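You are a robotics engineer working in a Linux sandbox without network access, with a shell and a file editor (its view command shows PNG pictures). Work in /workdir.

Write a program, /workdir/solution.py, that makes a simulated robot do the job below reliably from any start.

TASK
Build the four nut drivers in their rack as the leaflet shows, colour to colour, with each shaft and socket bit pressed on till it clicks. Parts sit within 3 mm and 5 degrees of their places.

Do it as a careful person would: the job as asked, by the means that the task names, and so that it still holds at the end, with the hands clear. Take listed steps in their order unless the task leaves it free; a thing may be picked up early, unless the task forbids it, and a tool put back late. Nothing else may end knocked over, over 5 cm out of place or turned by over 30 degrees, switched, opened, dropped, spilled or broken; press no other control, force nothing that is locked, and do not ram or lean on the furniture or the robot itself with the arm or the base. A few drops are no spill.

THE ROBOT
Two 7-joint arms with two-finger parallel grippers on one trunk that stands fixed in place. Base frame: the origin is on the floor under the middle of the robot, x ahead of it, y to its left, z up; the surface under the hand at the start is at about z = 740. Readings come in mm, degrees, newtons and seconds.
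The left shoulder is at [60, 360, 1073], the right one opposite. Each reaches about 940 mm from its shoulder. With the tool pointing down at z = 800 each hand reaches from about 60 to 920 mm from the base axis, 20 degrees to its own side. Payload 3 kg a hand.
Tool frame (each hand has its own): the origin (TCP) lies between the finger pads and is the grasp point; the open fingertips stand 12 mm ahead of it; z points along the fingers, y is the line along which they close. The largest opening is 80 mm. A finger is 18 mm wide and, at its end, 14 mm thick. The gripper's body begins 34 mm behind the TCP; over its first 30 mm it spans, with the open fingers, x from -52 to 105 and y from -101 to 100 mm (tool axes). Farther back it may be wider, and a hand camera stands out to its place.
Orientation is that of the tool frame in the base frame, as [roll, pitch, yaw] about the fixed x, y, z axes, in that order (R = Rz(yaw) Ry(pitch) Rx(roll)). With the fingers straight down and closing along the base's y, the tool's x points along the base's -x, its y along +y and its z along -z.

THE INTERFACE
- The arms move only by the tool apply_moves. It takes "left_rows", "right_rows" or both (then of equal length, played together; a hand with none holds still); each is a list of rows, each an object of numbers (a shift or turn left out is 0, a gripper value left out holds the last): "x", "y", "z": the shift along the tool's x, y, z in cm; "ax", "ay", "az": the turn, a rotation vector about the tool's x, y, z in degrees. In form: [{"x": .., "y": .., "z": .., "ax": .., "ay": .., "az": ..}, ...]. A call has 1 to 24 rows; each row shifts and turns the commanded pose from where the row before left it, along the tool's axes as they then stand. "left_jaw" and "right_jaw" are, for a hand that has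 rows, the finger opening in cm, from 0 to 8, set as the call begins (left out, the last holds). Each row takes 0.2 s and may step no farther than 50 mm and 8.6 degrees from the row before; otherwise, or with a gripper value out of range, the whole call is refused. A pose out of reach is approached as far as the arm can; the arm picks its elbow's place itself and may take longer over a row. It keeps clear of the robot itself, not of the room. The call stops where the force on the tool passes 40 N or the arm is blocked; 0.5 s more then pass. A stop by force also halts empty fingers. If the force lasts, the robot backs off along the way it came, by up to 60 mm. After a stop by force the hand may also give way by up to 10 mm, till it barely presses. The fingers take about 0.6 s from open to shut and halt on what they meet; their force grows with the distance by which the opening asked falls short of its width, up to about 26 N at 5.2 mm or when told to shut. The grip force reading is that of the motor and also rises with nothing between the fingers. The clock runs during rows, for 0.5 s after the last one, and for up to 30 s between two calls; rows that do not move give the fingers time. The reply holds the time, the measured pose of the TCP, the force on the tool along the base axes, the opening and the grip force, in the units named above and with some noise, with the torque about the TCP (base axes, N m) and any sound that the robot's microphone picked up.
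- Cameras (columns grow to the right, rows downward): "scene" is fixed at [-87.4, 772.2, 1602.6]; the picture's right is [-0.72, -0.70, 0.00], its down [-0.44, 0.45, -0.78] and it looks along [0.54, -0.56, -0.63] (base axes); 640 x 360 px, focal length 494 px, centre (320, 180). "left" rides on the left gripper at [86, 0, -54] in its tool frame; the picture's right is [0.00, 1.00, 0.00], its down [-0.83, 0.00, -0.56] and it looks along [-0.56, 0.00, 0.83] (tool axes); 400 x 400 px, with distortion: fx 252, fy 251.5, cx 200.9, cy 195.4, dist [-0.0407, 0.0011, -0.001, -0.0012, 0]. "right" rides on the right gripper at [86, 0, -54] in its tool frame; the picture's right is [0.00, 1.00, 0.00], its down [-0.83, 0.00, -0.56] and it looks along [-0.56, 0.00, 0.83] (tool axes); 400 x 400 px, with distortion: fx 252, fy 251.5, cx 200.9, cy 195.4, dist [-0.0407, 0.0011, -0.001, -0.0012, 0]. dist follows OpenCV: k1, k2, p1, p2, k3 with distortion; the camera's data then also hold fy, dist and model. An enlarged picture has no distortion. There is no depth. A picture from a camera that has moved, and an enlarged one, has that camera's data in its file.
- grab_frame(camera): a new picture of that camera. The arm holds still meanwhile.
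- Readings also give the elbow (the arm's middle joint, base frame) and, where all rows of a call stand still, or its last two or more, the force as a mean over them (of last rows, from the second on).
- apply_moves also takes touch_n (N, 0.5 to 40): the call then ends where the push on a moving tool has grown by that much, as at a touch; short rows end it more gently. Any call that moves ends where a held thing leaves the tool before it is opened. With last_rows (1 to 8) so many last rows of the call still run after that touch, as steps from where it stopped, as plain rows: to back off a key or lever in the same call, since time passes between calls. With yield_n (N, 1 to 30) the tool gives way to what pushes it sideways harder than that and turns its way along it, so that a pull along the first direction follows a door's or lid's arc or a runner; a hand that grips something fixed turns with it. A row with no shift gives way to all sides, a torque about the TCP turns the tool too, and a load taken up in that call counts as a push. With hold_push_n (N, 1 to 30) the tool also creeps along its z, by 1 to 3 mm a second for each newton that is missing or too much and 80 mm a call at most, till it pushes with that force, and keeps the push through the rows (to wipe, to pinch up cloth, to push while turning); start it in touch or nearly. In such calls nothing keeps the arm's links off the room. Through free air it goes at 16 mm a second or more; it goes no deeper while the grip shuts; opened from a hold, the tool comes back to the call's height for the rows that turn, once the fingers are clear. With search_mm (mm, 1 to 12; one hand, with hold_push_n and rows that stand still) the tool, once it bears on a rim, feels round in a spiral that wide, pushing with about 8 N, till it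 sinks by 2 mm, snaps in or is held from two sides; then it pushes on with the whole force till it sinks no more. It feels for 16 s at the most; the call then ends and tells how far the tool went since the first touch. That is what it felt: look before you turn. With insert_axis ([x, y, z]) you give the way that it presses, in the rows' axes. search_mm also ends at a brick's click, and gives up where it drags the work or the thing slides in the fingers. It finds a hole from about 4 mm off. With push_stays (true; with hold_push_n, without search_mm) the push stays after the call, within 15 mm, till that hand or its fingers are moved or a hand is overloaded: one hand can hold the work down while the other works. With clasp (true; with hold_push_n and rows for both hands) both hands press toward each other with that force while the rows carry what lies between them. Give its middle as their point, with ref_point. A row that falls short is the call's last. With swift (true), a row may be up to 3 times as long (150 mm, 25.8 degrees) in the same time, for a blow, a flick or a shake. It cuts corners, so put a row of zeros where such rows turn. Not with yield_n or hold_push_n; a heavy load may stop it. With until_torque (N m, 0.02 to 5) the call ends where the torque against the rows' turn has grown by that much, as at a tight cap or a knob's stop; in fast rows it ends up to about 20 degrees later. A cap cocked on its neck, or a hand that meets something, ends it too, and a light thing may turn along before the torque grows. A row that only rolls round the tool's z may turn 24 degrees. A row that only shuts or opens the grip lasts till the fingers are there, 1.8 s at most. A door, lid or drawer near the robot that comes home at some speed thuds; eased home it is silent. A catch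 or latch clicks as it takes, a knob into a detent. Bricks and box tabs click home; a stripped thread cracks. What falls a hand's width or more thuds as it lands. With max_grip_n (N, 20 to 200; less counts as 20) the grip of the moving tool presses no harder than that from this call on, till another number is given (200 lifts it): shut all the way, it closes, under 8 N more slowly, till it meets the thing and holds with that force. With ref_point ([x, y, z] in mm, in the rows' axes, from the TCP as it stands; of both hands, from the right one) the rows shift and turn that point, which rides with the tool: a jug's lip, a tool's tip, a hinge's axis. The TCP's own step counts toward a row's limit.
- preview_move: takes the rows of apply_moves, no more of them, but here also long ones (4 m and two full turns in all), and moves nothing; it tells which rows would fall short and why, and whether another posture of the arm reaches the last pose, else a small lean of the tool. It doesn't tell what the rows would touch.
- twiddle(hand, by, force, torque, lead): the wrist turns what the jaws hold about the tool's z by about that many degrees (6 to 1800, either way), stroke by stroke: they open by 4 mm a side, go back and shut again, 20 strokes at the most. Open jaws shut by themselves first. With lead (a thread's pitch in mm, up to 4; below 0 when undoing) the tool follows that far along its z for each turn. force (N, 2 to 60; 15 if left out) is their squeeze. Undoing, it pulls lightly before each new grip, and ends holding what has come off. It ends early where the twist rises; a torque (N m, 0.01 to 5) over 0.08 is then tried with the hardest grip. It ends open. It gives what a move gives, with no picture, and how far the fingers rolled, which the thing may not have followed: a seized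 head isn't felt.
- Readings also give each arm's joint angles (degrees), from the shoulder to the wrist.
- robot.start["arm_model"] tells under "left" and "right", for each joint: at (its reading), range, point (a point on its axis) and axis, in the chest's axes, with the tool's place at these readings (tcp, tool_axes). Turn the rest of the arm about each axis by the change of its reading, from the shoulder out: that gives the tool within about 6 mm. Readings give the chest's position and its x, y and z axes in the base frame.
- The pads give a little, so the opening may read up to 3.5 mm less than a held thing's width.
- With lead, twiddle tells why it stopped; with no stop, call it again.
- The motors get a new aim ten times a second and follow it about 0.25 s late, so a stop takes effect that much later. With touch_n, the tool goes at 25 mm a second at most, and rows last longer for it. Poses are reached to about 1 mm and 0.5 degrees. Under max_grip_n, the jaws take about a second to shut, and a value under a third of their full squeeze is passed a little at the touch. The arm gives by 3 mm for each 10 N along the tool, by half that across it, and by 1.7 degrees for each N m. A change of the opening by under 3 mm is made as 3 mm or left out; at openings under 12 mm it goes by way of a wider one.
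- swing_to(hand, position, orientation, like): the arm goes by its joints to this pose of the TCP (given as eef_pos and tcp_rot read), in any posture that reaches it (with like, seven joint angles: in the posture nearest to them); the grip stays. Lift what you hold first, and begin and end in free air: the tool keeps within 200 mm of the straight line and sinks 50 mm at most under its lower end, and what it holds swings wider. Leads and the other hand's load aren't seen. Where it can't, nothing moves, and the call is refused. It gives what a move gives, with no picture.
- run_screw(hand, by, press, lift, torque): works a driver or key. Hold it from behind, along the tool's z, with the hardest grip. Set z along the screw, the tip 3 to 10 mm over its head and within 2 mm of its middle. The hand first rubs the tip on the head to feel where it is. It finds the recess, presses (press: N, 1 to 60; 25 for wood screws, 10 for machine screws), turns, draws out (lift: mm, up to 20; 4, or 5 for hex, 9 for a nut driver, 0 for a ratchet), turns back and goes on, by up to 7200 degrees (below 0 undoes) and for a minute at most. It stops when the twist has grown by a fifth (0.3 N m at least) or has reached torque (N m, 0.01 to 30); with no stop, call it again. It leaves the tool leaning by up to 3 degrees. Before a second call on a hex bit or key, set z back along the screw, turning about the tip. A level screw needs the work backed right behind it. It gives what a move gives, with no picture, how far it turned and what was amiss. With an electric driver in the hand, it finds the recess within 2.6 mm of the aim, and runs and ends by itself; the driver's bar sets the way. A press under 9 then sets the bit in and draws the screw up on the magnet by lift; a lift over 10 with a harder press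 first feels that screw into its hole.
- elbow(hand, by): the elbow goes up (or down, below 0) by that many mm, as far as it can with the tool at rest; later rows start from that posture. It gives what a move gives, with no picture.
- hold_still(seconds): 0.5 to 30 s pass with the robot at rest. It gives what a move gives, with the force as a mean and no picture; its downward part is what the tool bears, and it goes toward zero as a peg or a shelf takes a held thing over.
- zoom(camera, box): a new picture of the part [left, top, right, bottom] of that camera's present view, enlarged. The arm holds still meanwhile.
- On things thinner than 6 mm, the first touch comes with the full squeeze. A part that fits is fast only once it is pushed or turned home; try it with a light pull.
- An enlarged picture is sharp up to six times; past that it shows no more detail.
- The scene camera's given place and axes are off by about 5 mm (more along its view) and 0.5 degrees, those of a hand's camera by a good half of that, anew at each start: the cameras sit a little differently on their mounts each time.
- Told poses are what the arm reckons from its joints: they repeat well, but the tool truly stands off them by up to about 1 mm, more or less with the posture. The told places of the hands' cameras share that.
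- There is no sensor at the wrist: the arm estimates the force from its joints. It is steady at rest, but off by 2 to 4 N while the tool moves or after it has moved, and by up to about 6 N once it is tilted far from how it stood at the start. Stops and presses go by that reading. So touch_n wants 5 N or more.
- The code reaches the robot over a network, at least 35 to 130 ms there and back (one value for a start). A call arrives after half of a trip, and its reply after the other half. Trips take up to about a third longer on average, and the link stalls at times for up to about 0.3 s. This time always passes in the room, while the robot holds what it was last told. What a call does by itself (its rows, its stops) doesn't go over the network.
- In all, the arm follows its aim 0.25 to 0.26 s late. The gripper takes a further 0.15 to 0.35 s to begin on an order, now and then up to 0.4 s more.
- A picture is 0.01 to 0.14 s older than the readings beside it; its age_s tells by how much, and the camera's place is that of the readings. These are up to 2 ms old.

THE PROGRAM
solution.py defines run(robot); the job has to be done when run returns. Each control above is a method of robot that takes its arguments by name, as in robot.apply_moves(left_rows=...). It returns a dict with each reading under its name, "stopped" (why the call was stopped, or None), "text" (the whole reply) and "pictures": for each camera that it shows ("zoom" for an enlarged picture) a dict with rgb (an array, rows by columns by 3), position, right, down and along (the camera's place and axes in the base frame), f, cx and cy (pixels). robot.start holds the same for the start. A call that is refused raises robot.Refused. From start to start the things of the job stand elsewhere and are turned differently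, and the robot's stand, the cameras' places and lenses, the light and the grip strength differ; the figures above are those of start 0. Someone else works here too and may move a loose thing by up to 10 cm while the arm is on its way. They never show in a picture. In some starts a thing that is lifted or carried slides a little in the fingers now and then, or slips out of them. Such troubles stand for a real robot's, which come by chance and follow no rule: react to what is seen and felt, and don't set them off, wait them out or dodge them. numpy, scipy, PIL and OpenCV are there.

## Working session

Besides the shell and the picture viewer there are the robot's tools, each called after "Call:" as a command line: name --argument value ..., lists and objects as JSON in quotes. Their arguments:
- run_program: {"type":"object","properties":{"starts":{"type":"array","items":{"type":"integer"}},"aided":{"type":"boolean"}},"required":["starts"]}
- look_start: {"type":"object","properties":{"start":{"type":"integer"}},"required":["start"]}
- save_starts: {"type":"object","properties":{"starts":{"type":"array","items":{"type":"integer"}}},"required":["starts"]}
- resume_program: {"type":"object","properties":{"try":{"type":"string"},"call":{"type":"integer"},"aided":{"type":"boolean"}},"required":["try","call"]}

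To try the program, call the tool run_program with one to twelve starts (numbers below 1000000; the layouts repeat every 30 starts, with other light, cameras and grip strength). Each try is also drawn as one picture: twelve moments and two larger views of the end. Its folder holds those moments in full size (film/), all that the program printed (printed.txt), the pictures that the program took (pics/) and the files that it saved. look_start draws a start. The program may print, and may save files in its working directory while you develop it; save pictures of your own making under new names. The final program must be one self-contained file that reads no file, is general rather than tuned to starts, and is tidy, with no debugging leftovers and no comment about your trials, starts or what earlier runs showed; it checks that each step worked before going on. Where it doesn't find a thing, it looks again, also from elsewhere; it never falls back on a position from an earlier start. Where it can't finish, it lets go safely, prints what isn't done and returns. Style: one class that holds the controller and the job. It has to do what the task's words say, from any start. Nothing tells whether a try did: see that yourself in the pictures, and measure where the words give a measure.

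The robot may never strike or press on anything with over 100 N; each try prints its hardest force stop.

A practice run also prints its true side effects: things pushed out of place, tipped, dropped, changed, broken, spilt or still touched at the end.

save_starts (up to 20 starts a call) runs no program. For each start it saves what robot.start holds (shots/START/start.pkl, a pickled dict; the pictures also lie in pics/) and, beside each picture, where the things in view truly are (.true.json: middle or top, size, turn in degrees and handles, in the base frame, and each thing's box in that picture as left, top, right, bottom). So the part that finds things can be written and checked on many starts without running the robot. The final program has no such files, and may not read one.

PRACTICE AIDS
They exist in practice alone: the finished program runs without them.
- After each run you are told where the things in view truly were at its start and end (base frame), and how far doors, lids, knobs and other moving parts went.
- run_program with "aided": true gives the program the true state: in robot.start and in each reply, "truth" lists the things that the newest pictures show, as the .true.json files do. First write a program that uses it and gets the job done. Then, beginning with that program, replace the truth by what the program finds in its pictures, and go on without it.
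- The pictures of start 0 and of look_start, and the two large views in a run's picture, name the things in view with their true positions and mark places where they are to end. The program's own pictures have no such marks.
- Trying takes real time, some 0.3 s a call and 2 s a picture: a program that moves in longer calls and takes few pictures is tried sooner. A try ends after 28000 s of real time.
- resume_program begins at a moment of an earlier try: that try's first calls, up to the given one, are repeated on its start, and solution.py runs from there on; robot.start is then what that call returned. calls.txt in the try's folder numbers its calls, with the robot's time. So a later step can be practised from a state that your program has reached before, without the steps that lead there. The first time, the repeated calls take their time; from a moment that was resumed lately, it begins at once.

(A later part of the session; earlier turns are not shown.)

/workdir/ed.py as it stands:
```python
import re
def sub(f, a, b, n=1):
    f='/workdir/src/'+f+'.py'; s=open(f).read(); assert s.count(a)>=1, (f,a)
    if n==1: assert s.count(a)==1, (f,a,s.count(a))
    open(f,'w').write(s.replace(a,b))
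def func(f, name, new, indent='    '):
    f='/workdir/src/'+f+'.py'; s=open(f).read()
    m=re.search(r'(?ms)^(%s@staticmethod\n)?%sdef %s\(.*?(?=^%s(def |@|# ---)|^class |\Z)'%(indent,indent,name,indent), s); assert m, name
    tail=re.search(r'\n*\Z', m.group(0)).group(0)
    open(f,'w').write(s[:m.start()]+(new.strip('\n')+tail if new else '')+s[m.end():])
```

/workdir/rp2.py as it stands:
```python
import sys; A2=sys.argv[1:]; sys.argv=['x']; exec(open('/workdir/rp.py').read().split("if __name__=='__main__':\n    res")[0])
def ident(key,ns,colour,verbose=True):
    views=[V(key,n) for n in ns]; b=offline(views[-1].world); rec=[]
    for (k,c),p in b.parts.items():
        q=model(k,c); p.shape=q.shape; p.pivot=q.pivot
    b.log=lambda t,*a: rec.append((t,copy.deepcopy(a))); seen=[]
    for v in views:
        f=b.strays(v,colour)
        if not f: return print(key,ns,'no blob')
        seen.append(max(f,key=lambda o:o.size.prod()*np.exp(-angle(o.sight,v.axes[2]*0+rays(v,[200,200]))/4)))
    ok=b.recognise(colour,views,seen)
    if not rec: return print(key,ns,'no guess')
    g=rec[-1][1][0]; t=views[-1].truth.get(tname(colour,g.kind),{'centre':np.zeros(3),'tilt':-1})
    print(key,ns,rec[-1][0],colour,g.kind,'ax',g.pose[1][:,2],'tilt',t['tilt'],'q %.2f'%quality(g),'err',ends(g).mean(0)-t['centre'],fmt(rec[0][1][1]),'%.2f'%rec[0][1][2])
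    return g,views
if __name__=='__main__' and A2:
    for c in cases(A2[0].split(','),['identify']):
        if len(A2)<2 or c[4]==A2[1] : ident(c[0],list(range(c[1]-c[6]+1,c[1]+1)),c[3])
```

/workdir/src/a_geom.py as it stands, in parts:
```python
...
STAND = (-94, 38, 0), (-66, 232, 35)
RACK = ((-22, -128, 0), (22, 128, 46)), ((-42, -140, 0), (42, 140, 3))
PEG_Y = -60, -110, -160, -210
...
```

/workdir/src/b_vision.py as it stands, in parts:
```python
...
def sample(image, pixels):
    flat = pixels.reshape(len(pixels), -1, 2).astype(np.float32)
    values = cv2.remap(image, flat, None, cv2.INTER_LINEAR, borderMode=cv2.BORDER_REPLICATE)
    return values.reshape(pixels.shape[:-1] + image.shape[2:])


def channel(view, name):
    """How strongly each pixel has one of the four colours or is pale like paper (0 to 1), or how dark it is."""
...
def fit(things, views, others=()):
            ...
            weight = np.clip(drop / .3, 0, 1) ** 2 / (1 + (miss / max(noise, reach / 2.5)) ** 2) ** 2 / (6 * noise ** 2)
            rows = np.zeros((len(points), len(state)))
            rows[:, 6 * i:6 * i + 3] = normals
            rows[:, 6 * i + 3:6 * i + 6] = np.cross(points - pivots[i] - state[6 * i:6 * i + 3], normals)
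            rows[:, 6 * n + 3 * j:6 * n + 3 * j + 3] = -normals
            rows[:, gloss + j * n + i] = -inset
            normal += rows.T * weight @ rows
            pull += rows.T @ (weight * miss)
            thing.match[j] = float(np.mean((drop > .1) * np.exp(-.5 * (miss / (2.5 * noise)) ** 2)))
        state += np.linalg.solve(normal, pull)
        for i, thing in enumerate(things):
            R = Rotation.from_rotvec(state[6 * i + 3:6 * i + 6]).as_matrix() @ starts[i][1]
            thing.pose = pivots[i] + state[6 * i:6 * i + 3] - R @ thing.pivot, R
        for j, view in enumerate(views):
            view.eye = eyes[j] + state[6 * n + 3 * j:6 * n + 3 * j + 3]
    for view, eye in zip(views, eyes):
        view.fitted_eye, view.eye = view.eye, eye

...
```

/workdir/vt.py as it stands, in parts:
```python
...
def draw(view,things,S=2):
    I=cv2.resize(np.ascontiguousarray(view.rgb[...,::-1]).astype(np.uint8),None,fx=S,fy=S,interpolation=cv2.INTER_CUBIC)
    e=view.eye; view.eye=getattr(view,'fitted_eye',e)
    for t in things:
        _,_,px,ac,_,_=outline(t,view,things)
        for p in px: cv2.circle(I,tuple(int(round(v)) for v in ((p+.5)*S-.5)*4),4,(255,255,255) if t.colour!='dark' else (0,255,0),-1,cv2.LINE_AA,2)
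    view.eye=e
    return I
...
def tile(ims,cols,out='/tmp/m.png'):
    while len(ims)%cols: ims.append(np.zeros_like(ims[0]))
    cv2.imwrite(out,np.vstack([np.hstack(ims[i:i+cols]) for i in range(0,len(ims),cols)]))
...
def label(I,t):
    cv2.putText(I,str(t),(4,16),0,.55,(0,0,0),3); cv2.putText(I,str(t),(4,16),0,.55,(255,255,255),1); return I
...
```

View /tmp/m.png

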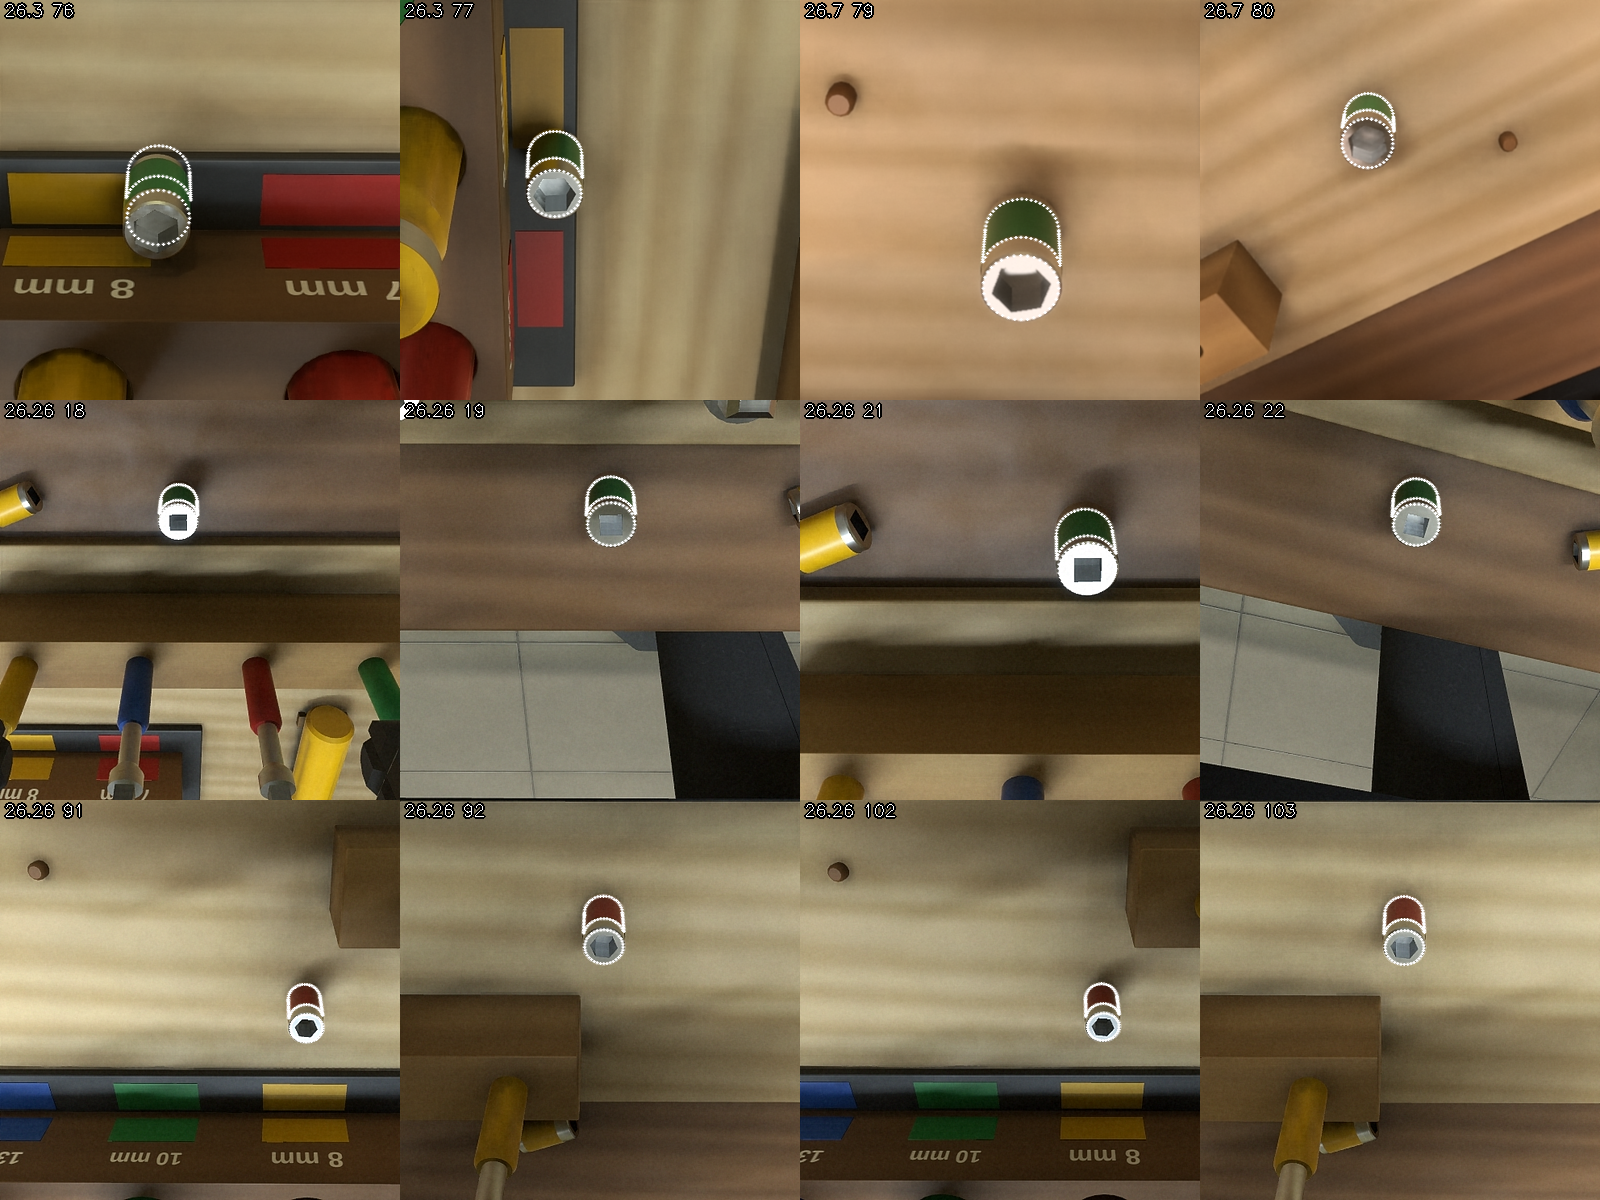

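```bash
cd /workdir && export OMP_NUM_THREADS=1 && python sm.py 26.11 0 125 | cut -c1-230 | head -50; cat > /tmp/t2.py <<'E'
import sys; sys.argv=['x']; exec(open('/workdir/rp2.py').read().split("if __name__=='__main__' and A2")[0])
ims=[]
for key,ns,c in (('26.11',[18,19],'yellow'),('26.11',[20,21],'yellow'),('26.11',[142,143],'yellow'),('26.0',[18,19],'yellow')):
    r=ident(key,ns,c)
    if r:
        for v in r[1]: ims.append(label(draw(v,[r[0]],1),'%s %d'%(key,v.n)))
tile(ims,4)
for h in (3,4,5):
    RACK=((-22, -128, 0), (22, 128, 46)), ((-42, -140, 0), (42, 140, h))
    ident('26.3',[76,77],'green'); ident('26.3',[87,88],'green')
E
python /tmp/t2.py | cut -c1-200
```

```text
#6 v1 t5 board: ([451. -71.5 749.] [0. 0. -1.]) 5.4
#6 v1 t5 leaflet: ([628.9 40.6 740.] [0. 0. -6.]) 1.1
#13 v5 t18 calibrate: left [0.3 1.3 -1.9 0.0 0.1 0.0 -3.4 2.2 -0.1] 6 [-0.0 -0.0 0.0 -0.0 0.0 -0.0 -0.6 -0.0 -0.1 0.6 0.0 0.2 0.6 -0.0 0.1 -0.5 0.0 -0.1 0.1 0.4 -0.6 0.1 0.4 0.1 -0.1 0.1 -0.0]
#16 v7 t20 refit: <yellow handle unseen [480.0 140.2 761.8] ax [1. -0. 0.0] m [0.8]> ([438.6 138.7 762.] [-90. -90. -91.]) TRUE [480.0, 140.0, 762.0] tilt 90 err [0.0 0.2 -0.1]
#16 v7 t20 refit: <blue handle unseen [480.4 205.1 761.8] ax [1. -0. 0.0] m [0.9]> ([439.8 203.7 762.] [-90. -90. -91.]) TRUE [480.0, 205.0, 762.0] tilt 90 err [0.4 0.1 -0.1]
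#23 v11 t32 calibrate: right [-0.7 -0.5 -3.5 0.0 -0.0 -0.1 -2.9 2.8 0.2] 5 [0.0 0.1 0.0 0.0 -0.1 -0.0 -0.0 0.0 -0.0 0.5 -0. 0.1 -0.5 -0.0 -0.1 -0.2 -0.1 -1.1 0.0 -0.1 -0.3 -0.1 0.1 0.0]
#26 v13 t34 refit: <red handle unseen [478.5 -343. 761.9] ax [1. 0. 0.0] m [0.8]> ([430.2 -346.1 762.] [-90. -90. -91.]) TRUE [480.0, -345.0, 762.0] tilt 90 err [-1.4 2. -0.1]
#26 v13 t34 refit: <green handle unseen [478.2 -278.0 761.9] ax [1. 0. 0.0] m [0.8]> ([431.3 -281.1 762.] [-90. -90. -91.]) TRUE [480.0, -280.0, 762.0] tilt 90 err [-1.7 1.9 -0.1]
#29 v15 t40 rack: ([495.3 -70.7 748.9] [0. 0. 0.5]) [0.8] 5.9
#29 v15 t40 leaflet: ([628.8 39.3 740.] [0. 0. -5.5]) 1.9
#29 v15 t40 strays: <yellow bit unseen None ax None m []> [[1.3 [344.9 33.4 757.]] [1.7 [343.8 42.3 757.]]]
#37 v17 t52 identify: <yellow shaft [346.9 48.5 772.4] ax [0.7 -0.0 -0.6] m [0.1, 0.5]> [[b 0.2] [b 0.2] [s 0.3] [s 0.3]] 0.0 TRUE [370.0, -10.0, 800.0] tilt 0 err [-22.2 58.4 -28.1]
#37 v17 t52 strays: <yellow bit unseen None ax None m []> []
#37 v17 t52 strays: <yellow bit unseen None ax None m []> [[1.4 [344.3 143.1 757.]]]
#44 v19 t60 identify: <yellow bit [356.3 142.2 779.5] ax [-0.9 0.4 0.0] m [0.0, 0.6]> [[s 0.2] [s 0.2] [b 0.3] [b 0.3]] 0.2 TRUE [340.0, 38.0, 756.0] tilt 90 err [15. 104.9 23.5]
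#44 v19 t60 strays: <yellow bit unseen None ax None m []> [[0.8 [651.7 -424.1 757.]] [0.6 [722.1 -435.3 757.]] [1.1 [748.9 -466.8 757.]]]
#48 v21 t69 identify: <yellow bit [753.7 -468.4 772.6] ax [0.4 -0.9 -0.0] m [0.2, 0.0]> [[b 0.1] [b 0.1] [b 0.1] [b 0.1]] 0.1 TRUE [340.0, 38.0, 756.0] tilt 90 err [414.4 -507.7 16.5]
#52 v23 t78 identify: <yellow handle [699.7 -439.2 717.0] ax [-0.0 0.0 -1.] m [0.2, 0.0]> [[h 0.0] [h 0.1] [h 0.1] [h 0.1]] -0.6 TRUE [480.0, 140.0, 762.0] tilt 90 err [219.7 -579.2 -44.9]
#56 v25 t87 identify: <yellow handle [734.8 -447.3 727.2] ax [-0.0 -0.0 -1.] m [0.4, 0.0]> [[h 0.0] [h 0.0] [h 0.1] [h 0.2]] 0.0 TRUE [480.0, 140.0, 762.0] tilt 90 err [254.8 -587.3 -34.7]
#56 v25 t87 strays: <yellow bit unseen None ax None m []> []
#61 v26 t98 strays: <yellow bit unseen None ax None m []> [[1.0 [341.4 42.3 757.]] [1.3 [343.3 32.9 757.]] [1.2 [480.3 -101.9 757.]] [0.4 [725.2 -434.3 757.]]]
#67 v29 t106 strays: <yellow bit unseen None ax None m []> [[0.7 [342.2 37. 757.]]]
#70 v30 t112 strays: <yellow bit unseen None ax None m []> [[0.1 [344.1 38.2 757.]] [0.9 [385.4 151.2 757.]] [1.2 [482.5 -105.1 757.]]]
#79 v33 t132 strays: <yellow bit unseen None ax None m []> []
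#82 v34 t138 strays: <yellow bit unseen None ax None m []> [[1.5 [663.9 31.8 757.]]]
#88 v36 t147 strays: <yellow bit unseen None ax None m []> [[0.6 [232.2 210.5 757.]]]
#94 v38 t159 identify: <yellow bit [342.8 38.9 756.2] ax [0.9 0.4 -0.0] m [0.5, 0.8]> [[b 0.4] [b 0.5] [b 0.5] [b 0.6]] -0.7 TRUE [340.0, 38.0, 756.0] tilt 90 err [4.1 1.5 0.1]
#94 v38 t159 found: <yellow bit loose [343.0 38.9 755.8] ax [-0.9 -0.3 0.] m []> TRUE [340.0, 38.0, 756.0] tilt 90 err [1.6 0.3 -0.1]
#94 v38 t159 strays: <green bit unseen None ax None m []> [[0.0 [362.7 -73.7 757.]]]
#98 v40 t166 identify: <green bit [361.8 -71.2 759.8] ax [-0.3 -0.9 0.0] m [0.9, 0.8]> [[b 0.3] [b 0.3] [b 0.8] [b 0.8]] 0.8 TRUE [362.0, -74.0, 757.0] tilt 90 err [-0.6 1.3 2.8]
#98 v40 t166 found: <green bit loose [361.8 -71.1 756.6] ax [-0.3 -0.9 0.] m []> TRUE [362.0, -74.0, 757.0] tilt 90 err [-0.7 1.5 -0.3]
#98 v40 t166 strays: <red bit unseen None ax None m []> [[0.5 [565.9 -120.2 757.]]]
#102 v42 t177 identify: <red bit [565.4 -120.2 758.4] ax [-0.6 -0.7 0.0] m [0.9, 0.8]> [[b 0.4] [s 0.4] [b 0.8] [b 0.8]] -0.8 TRUE [567.0, -120.0, 755.0] tilt 90 err [-2.5 -1.4 3.5]
#102 v42 t177 found: <red bit loose [565.7 -119.8 755.1] ax [0.6 0.7 -0.] m []> TRUE [567.0, -120.0, 755.0] tilt 90 err [-0.2 1.3 0.1]
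#102 v42 t177 strays: <blue bit unseen None ax None m []> [[0.2 [404.8 88.2 757.]]]
#108 v44 t188 identify: <blue bit [402.3 87.3 758.8] ax [0.9 0.3 -0.0] m [0.9, 0.8]> [[b 0.3] [b 0.4] [b 0.4] [b 0.9]] 0.7 TRUE [404.0, 88.0, 758.0] tilt 90 err [-0.2 -0.1 0.7]
#108 v44 t188 found: <blue bit loose [402.3 87.3 758.1] ax [0.9 0.3 -0.] m []> TRUE [404.0, 88.0, 758.0] tilt 90 err [-0.2 -0.2 0.1]
#108 v44 t188 plan: <red bit loose [565.7 -119.8 755.1] ax [0.6 0.7 -0.] m []> right False -17.2 ([567.1 -118.4 763.5] [-177.4 -2.3 155.6]) 39.3 12.5 [3.1 -12.0 9.1] TRUE [567.0, -120.0, 755.0] tilt 90 err [-0.2 1.3 0.1]
#113 v45 t203 refit: <red bit loose [566.8 -121.7 755.0] ax [0.6 0.7 -0.] m [0.9]> ([558.8 -128.4 755.1] [-179.7 -90. 50.6]) TRUE [567.0, -120.0, 755.0] tilt 90 err [0.7 -0.5 0.0]
#116 v45 t208 grip: right [568.5 -120.3 763.2] [-177.0 -2.5 155.8] F [-0.1 0.0 0.7] w 25.8
#121 v45 t219 put down: ([348.9 -138.5 763.2] [180. 0. 59.8]) 5.2
#123 v45 t223 down: right [348.6 -139.0 763.0] [180.0 -0.1 59.7] F [-1.8 1.1 3.2] w 25.8
26.11 [18, 19] found yellow shaft ax [-0.   -0.01  1.  ] tilt 0 q 0.73 err [  0.6  148.6  -10.79] [[b 0.27] [b 0.31] [b 0.41] [s 0.61]] 0.00
26.11 [20, 21] unclear yellow handle ax [-0.08 -0.11 -0.99] tilt 90 q 0.26 err [ 228.96 -591.95  -67.85] [[h 0.15] [h 0.23] [h 0.25] [h 0.26]] 0.17
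26.11 [142, 143] unclear yellow bit ax [-0.29 -0.37  0.88] tilt 90 q 0.32 err [ 431.29 -511.91  684.26] [[b 0.22] [b 0.24] [b 0.30] [b 0.31]] 0.00
26.0 [18, 19] unclear yellow handle ax [-0.05 -0.03 -1.  ] tilt 90 q 0.22 err [  63.68 -565.54 -286.26] [[h 0.13] [h 0.14] [h 0.16] [h 0.16]] -0.26
26.3 [76, 77] found green bit ax [-0.  0.  1.] tilt 0 q 0.44 err [-1.4   1.21 -1.51] [[b 0.20] [b 0.24] [b 0.28] [b 0.71]] 0.38
26.3 [87, 88] unclear green bit ax [-0. -0.  1.] tilt 0 q 0.32 err [-1.63  0.7  -1.51] [[b 0.22] [b 0.23] [b 0.27] [b 0.72]] 0.45
26.3 [76, 77] found green bit ax [0. 0. 1.] tilt 0 q 0.63 err [-0.32  1.06 -0.51] [[b 0.20] [b 0.24] [b 0.28] [b 0.71]] 0.38
26.3 [87, 88] found green bit ax [-0.  0.  1.] tilt 0 q 0.58 err [-0.5   1.13 -0.51] [[b 0.22] [b 0.23] [b 0.27] [b 0.72]] 0.45
26.3 [76, 77] found green bit ax [-0. -0.  1.] tilt 0 q 0.65 err [-0.45  0.85  0.49] [[b 0.20] [b 0.24] [b 0.28] [b 0.71]] 0.38
26.3 [87, 88] found green bit ax [-0. -0.  1.] tilt 0 q 0.64 err [-0.49  0.94  0.49] [[b 0.22] [b 0.23] [b 0.27] [b 0.72]] 0.45
```

View /tmp/m.png

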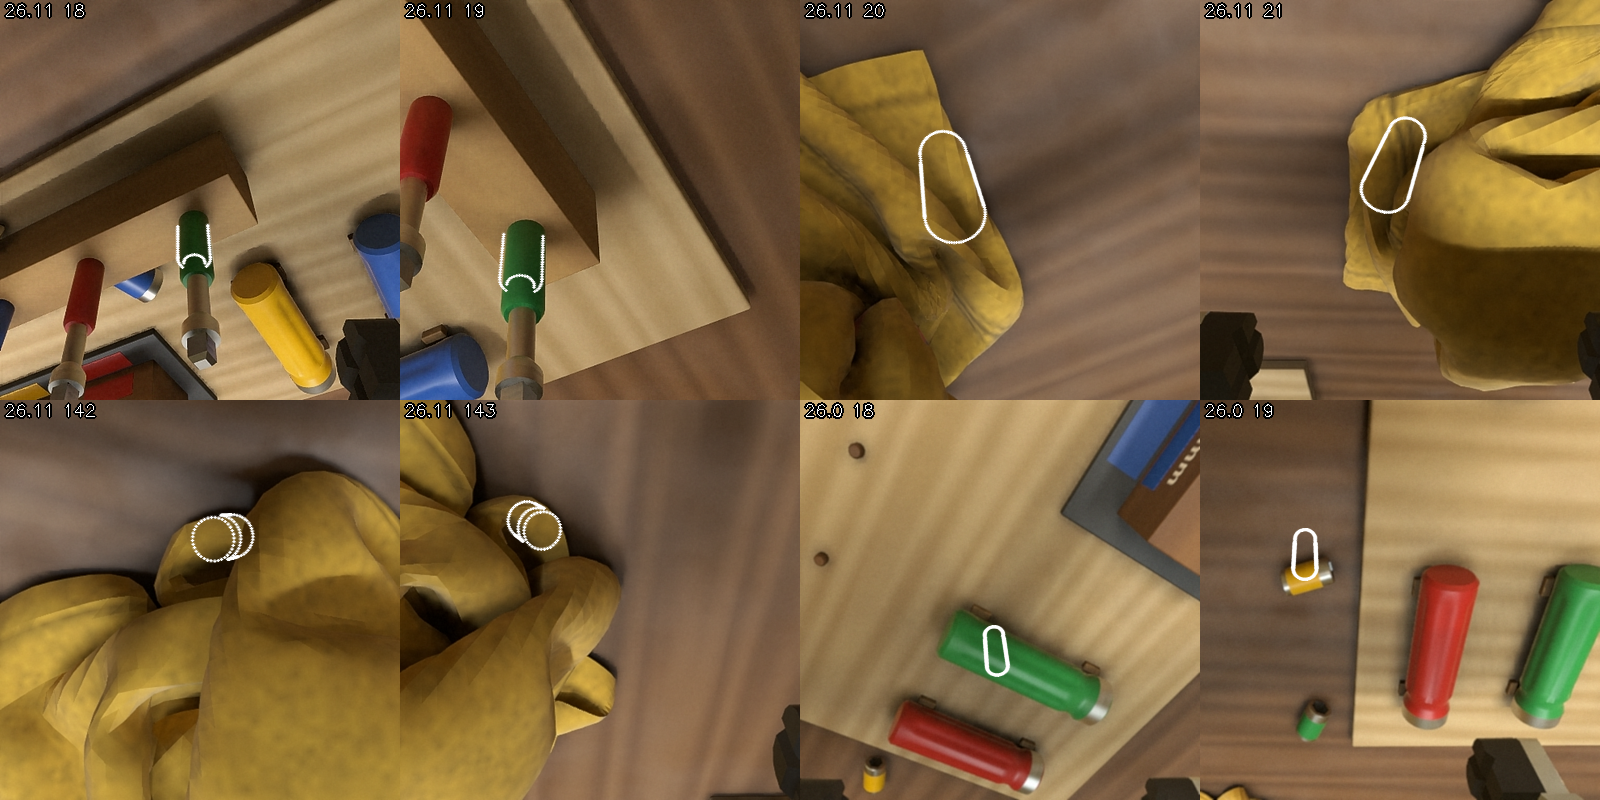

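```bash
cd /workdir && export OMP_NUM_THREADS=1 && python rp.py 26 refit,offered,compare > /tmp/before.txt; cat > /tmp/e.py <<'E'
from ed import *
sub('a_geom','((-42, -140, 0), (42, 140, 3))','((-42, -140, 0), (42, 140, 4.5))')
sub('b_vision','''            thing.match[j] = float(np.mean((drop > .1) * np.exp(-.5 * (miss / (2.5 * noise)) ** 2)))
''','''            filled = bare | (sample(channel(view, thing.colour), pixels - max(3., 1.2 * k) * across) > .3)
            thing.match[j] = float(np.mean(filled * (drop > .1) * np.exp(-.5 * (miss / (2.5 * noise)) ** 2)))
''')
E
PYTHONPATH=. python /tmp/e.py; python rp.py 26 refit,offered,compare > /tmp/after.txt; paste -d'\n' /tmp/before.txt /tmp/after.txt | cut -c1-150; python /tmp/t2.py | head -4 | cut -c1-200
```

```text
compare  bit    blue   n  8 fail 0  m mean [0.83 0.89] min [0.68 0.85]  exy med 0.7 max 1.1 target 0.82 min 0.78
compare  bit    blue   n  8 fail 0  m mean [0.78 0.88] min [0.64 0.82]  exy med 0.7 max 1.1 target 0.78 min 0.72
compare  bit    green  n  3 fail 0  m mean [0.92 0.88] min [0.89 0.81]  exy med 0.8 max 1.4 target 0.84 min 0.84
compare  bit    green  n  3 fail 0  m mean [0.88 0.87] min [0.83 0.81]  exy med 0.8 max 1.4 target 0.77 min 0.71
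compare  bit    red    n  7 fail 0  m mean [0.84 0.96] min [0.73 0.94]  exy med 0.6 max 1.1 target 0.79 min 0.76
compare  bit    red    n  7 fail 0  m mean [0.77 0.95] min [0.64 0.91]  exy med 0.6 max 1.1 target 0.72 min 0.67
compare  bit    yellow n  5 fail 0  m mean [0.73 0.78] min [0.69 0.69]  exy med 0.8 max 1.3 target 0.82 min 0.79
compare  bit    yellow n  5 fail 0  m mean [0.68 0.78] min [0.61 0.68]  exy med 0.8 max 1.3 target 0.76 min 0.70
compare  handle blue   n  6 fail 0  m mean [0.79 0.81] min [0.76 0.79]  exy med 0.6 max 1.2 target 0.74 min 0.69
compare  handle blue   n  6 fail 0  m mean [0.73 0.74] min [0.62 0.64]  exy med 0.6 max 1.2 target 0.74 min 0.69
compare  handle green  n  6 fail 0  m mean [0.79 0.88] min [0.77 0.86]  exy med 0.4 max 0.6 target 0.78 min 0.68
compare  handle green  n  6 fail 0  m mean [0.66 0.88] min [0.54 0.84]  exy med 0.4 max 0.6 target 0.78 min 0.68
compare  handle red    n  6 fail 0  m mean [0.81 0.88] min [0.69 0.82]  exy med 0.5 max 1.2 target 0.77 min 0.67
compare  handle red    n  6 fail 0  m mean [0.59 0.84] min [0.29 0.76]  exy med 0.5 max 1.2 target 0.77 min 0.67
compare  handle yellow n 14 fail 1  m mean [0.58 0.67] min [0.18 0.57]  exy med 0.7 max 4.9 target 0.70 min 0.23
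compare  handle yellow n 14 fail 1  m mean [0.53 0.6 ] min [0.18 0.45]  exy med 0.7 max 4.9 target 0.70 min 0.23
compare  shaft  blue   n  6 fail 0  m mean [0.68 0.89] min [0.65 0.61]  exy med 1.0 max 2.0 target 0.81 min 0.79
compare  shaft  blue   n  6 fail 0  m mean [0.65 0.89] min [0.61 0.58]  exy med 1.0 max 2.0 target 0.78 min 0.73
compare  shaft  green  n  6 fail 0  m mean [0.72 0.88] min [0.67 0.75]  exy med 1.0 max 1.5 target 0.81 min 0.77
compare  shaft  green  n  6 fail 0  m mean [0.7  0.88] min [0.66 0.75]  exy med 1.0 max 1.5 target 0.77 min 0.71
compare  shaft  red    n  6 fail 0  m mean [0.68 0.91] min [0.59 0.82]  exy med 0.8 max 1.9 target 0.77 min 0.72
compare  shaft  red    n  6 fail 0  m mean [0.63 0.91] min [0.56 0.8 ]  exy med 0.8 max 1.9 target 0.71 min 0.57
compare  shaft  yellow n  5 fail 0  m mean [0.63 0.75] min [0.33 0.5 ]  exy med 0.7 max 1.2 target 0.80 min 0.78
compare  shaft  yellow n  5 fail 0  m mean [0.62 0.74] min [0.3  0.49]  exy med 0.7 max 1.2 target 0.74 min 0.67
offered  bit    blue   n  6 fail 0  m mean [0.55 0.79] min [0.29 0.72]  exy med 0.6 max 2.5
offered  bit    blue   n  6 fail 0  m mean [0.49 0.64] min [0.21 0.52]  exy med 0.6 max 2.5
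offered  bit    green  n  8 fail 0  m mean [0.48 0.65] min [0.31 0.33]  exy med 0.9 max 2.4
offered  bit    green  n  8 fail 0  m mean [0.43 0.57] min [0.28 0.27]  exy med 0.9 max 2.4
offered  bit    red    n  6 fail 0  m mean [0.49 0.79] min [0.33 0.63]  exy med 0.6 max 1.6
offered  bit    red    n  6 fail 0  m mean [0.36 0.67] min [0.24 0.62]  exy med 0.8 max 1.6
offered  bit    yellow n  4 fail 0  m mean [0.5 0.8] min [0.45 0.77]  exy med 0.7 max 0.8
offered  bit    yellow n  4 fail 0  m mean [0.4  0.71] min [0.3  0.67]  exy med 0.7 max 0.8
offered  handle blue   n  5 fail 0  m mean [0.82 0.9 ] min [0.8  0.86]  exy med 1.3 max 1.6
offered  handle blue   n  5 fail 0  m mean [0.78 0.87] min [0.69 0.84]  exy med 1.3 max 1.6
offered  handle green  n  6 fail 0  m mean [0.76 0.85] min [0.6  0.71]  exy med 1.6 max 2.3
offered  handle green  n  6 fail 0  m mean [0.75 0.73] min [0.59 0.63]  exy med 1.6 max 2.3
offered  handle red    n  6 fail 0  m mean [0.73 0.77] min [0.67 0.7 ]  exy med 1.5 max 2.0
offered  handle red    n  6 fail 0  m mean [0.61 0.64] min [0.33 0.46]  exy med 1.5 max 2.0
offered  handle yellow n  6 fail 0  m mean [0.5  0.72] min [0.41 0.27]  exy med 1.0 max 7.3
offered  handle yellow n  6 fail 0  m mean [0.39 0.69] min [0.13 0.4 ]  exy med 1.0 max 2.8
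refit    bit    blue   n 16 fail 0  m mean [0.95  nan] min [0.86  nan]  exy med 1.1 max 3.3
refit    bit    blue   n 16 fail 0  m mean [0.88  nan] min [0.75  nan]  exy med 1.1 max 3.3
refit    bit    green  n 10 fail 1  m mean [0.83  nan] min [ 0. nan]  exy med 1.3 max 212.4
refit    bit    green  n 10 fail 1  m mean [0.77  nan] min [ 0. nan]  exy med 1.3 max 212.4
refit    bit    red    n 10 fail 0  m mean [0.94  nan] min [0.91  nan]  exy med 1.2 max 3.0
refit    bit    red    n 10 fail 0  m mean [0.87  nan] min [0.79  nan]  exy med 1.2 max 3.0
refit    bit    yellow n 13 fail 0  m mean [0.89  nan] min [0.68  nan]  exy med 0.8 max 4.1
refit    bit    yellow n 13 fail 0  m mean [0.82  nan] min [0.66  nan]  exy med 0.8 max 4.1
refit    handle blue   n  7 fail 0  m mean [0.88  nan] min [0.74  nan]  exy med 0.8 max 1.4
refit    handle blue   n  7 fail 0  m mean [0.81  nan] min [0.67  nan]  exy med 0.8 max 1.4
refit    handle green  n  9 fail 1  m mean [0.81  nan] min [0.41  nan]  exy med 1.6 max 23.3
refit    handle green  n  9 fail 1  m mean [0.75  nan] min [0.4 nan]  exy med 1.6 max 23.3
refit    handle red    n  8 fail 0  m mean [0.87  nan] min [0.84  nan]  exy med 1.2 max 2.0
refit    handle red    n  8 fail 0  m mean [0.78  nan] min [0.69  nan]  exy med 1.2 max 2.0
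refit    handle yellow n 14 fail 2  m mean [0.78  nan] min [0.32  nan]  exy med 2.4 max 38.4
refit    handle yellow n 14 fail 2  m mean [0.76  nan] min [0.29  nan]  exy med 2.4 max 38.4
refit    shaft  blue   n  6 fail 0  m mean [0.92  nan] min [0.9 nan]  exy med 0.6 max 1.1
refit    shaft  blue   n  6 fail 0  m mean [0.91  nan] min [0.88  nan]  exy med 0.6 max 1.1
refit    shaft  green  n  6 fail 0  m mean [0.94  nan] min [0.92  nan]  exy med 1.9 max 2.7
refit    shaft  green  n  6 fail 0  m mean [0.92  nan] min [0.88  nan]  exy med 1.9 max 2.7
refit    shaft  red    n  6 fail 0  m mean [0.93  nan] min [0.89  nan]  exy med 0.7 max 3.0
refit    shaft  red    n  6 fail 0  m mean [0.86  nan] min [0.77  nan]  exy med 0.7 max 3.0
refit    shaft  yellow n  5 fail 0  m mean [0.91  nan] min [0.81  nan]  exy med 1.3 max 3.6
refit    shaft  yellow n  5 fail 0  m mean [0.88  nan] min [0.72  nan]  exy med 1.3 max 3.6
26.11 [18, 19] unclear yellow bit ax [-0.1   0.04  0.99] tilt 90 q 0.18 err [ 30.19 101.96  30.28] [[s 0.06] [b 0.08] [b 0.12] [b 0.26]] 0.00
26.11 [20, 21] unclear yellow handle ax [-0.08 -0.11 -0.99] tilt 90 q 0.26 err [ 228.96 -591.95  -67.85] [[h 0.15] [h 0.23] [h 0.25] [h 0.25]] 0.17
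26.11 [142, 143] unclear yellow bit ax [-0.29 -0.37  0.88] tilt 90 q 0.32 err [ 431.29 -511.91  684.26] [[b 0.22] [b 0.23] [b 0.30] [b 0.31]] 0.00
26.0 [18, 19] unclear yellow handle ax [-0.64  0.13  0.76] tilt 90 q 0.16 err [  64.69 -557.46 -267.98] [[h 0.11] [h 0.13] [h 0.15] [h 0.16]] 0.00
```

```bash
cd /workdir && export OMP_NUM_THREADS=1 && cat > /tmp/e.py <<'E'
from ed import *
sub('b_vision','''            filled = bare | (sample(channel(view, thing.colour), pixels - max(3., 1.2 * k) * across) > .3)
            thing.match[j] = float(np.mean(filled * (drop > .1) * np.exp(-.5 * (miss / (2.5 * noise)) ** 2)))
''','''            filled = np.mean(bare | (sample(channel(view, thing.colour), pixels - max(3., 1.2 * k) * across) > .25))
            thing.match[j] = min(1, 2 * filled) * np.mean((drop > .1) * np.exp(-.5 * (miss / (2.5 * noise)) ** 2))
''')
E
PYTHONPATH=. python /tmp/e.py; python rp.py 26 refit,offered,compare > /tmp/after.txt; diff /tmp/before.txt /tmp/after.txt | grep '^[<>]' | sort -k2,4 -s | cut -c1-150; python /tmp/t2.py | head -4 | cut -c1-200
```

```text
< compare  handle red    n  6 fail 0  m mean [0.81 0.88] min [0.69 0.82]  exy med 0.5 max 1.2 target 0.77 min 0.67
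> compare  handle red    n  6 fail 0  m mean [0.81 0.88] min [0.68 0.82]  exy med 0.5 max 1.2 target 0.77 min 0.67
< compare  handle yellow n 14 fail 1  m mean [0.58 0.67] min [0.18 0.57]  exy med 0.7 max 4.9 target 0.70 min 0.23
> compare  handle yellow n 14 fail 1  m mean [0.58 0.67] min [0.16 0.57]  exy med 0.7 max 4.9 target 0.70 min 0.23
< offered  bit    red    n  6 fail 0  m mean [0.49 0.79] min [0.33 0.63]  exy med 0.6 max 1.6
> offered  bit    red    n  6 fail 0  m mean [0.48 0.79] min [0.33 0.63]  exy med 0.6 max 1.6
< offered  handle red    n  6 fail 0  m mean [0.73 0.77] min [0.67 0.7 ]  exy med 1.5 max 2.0
> offered  handle red    n  6 fail 0  m mean [0.72 0.77] min [0.6 0.7]  exy med 1.5 max 2.0
< offered  handle yellow n  6 fail 0  m mean [0.5  0.72] min [0.41 0.27]  exy med 1.0 max 7.3
> offered  handle yellow n  6 fail 0  m mean [0.48 0.72] min [0.31 0.27]  exy med 1.0 max 7.3
26.11 [18, 19] unclear yellow bit ax [-0.1   0.04  0.99] tilt 90 q 0.29 err [ 30.19 101.96  30.28] [[s 0.12] [b 0.15] [s 0.34] [b 0.38]] 0.00
26.11 [20, 21] unclear yellow handle ax [-0.08 -0.11 -0.99] tilt 90 q 0.26 err [ 228.96 -591.95  -67.85] [[h 0.15] [h 0.23] [h 0.25] [h 0.26]] 0.17
26.11 [142, 143] unclear yellow bit ax [-0.29 -0.37  0.88] tilt 90 q 0.32 err [ 431.29 -511.91  684.26] [[b 0.22] [b 0.24] [b 0.30] [b 0.31]] 0.00
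26.0 [18, 19] unclear yellow handle ax [-0.05 -0.03 -1.  ] tilt 90 q 0.15 err [  63.68 -565.54 -286.26] [[h 0.06] [h 0.08] [h 0.11] [h 0.11]] -0.26
```

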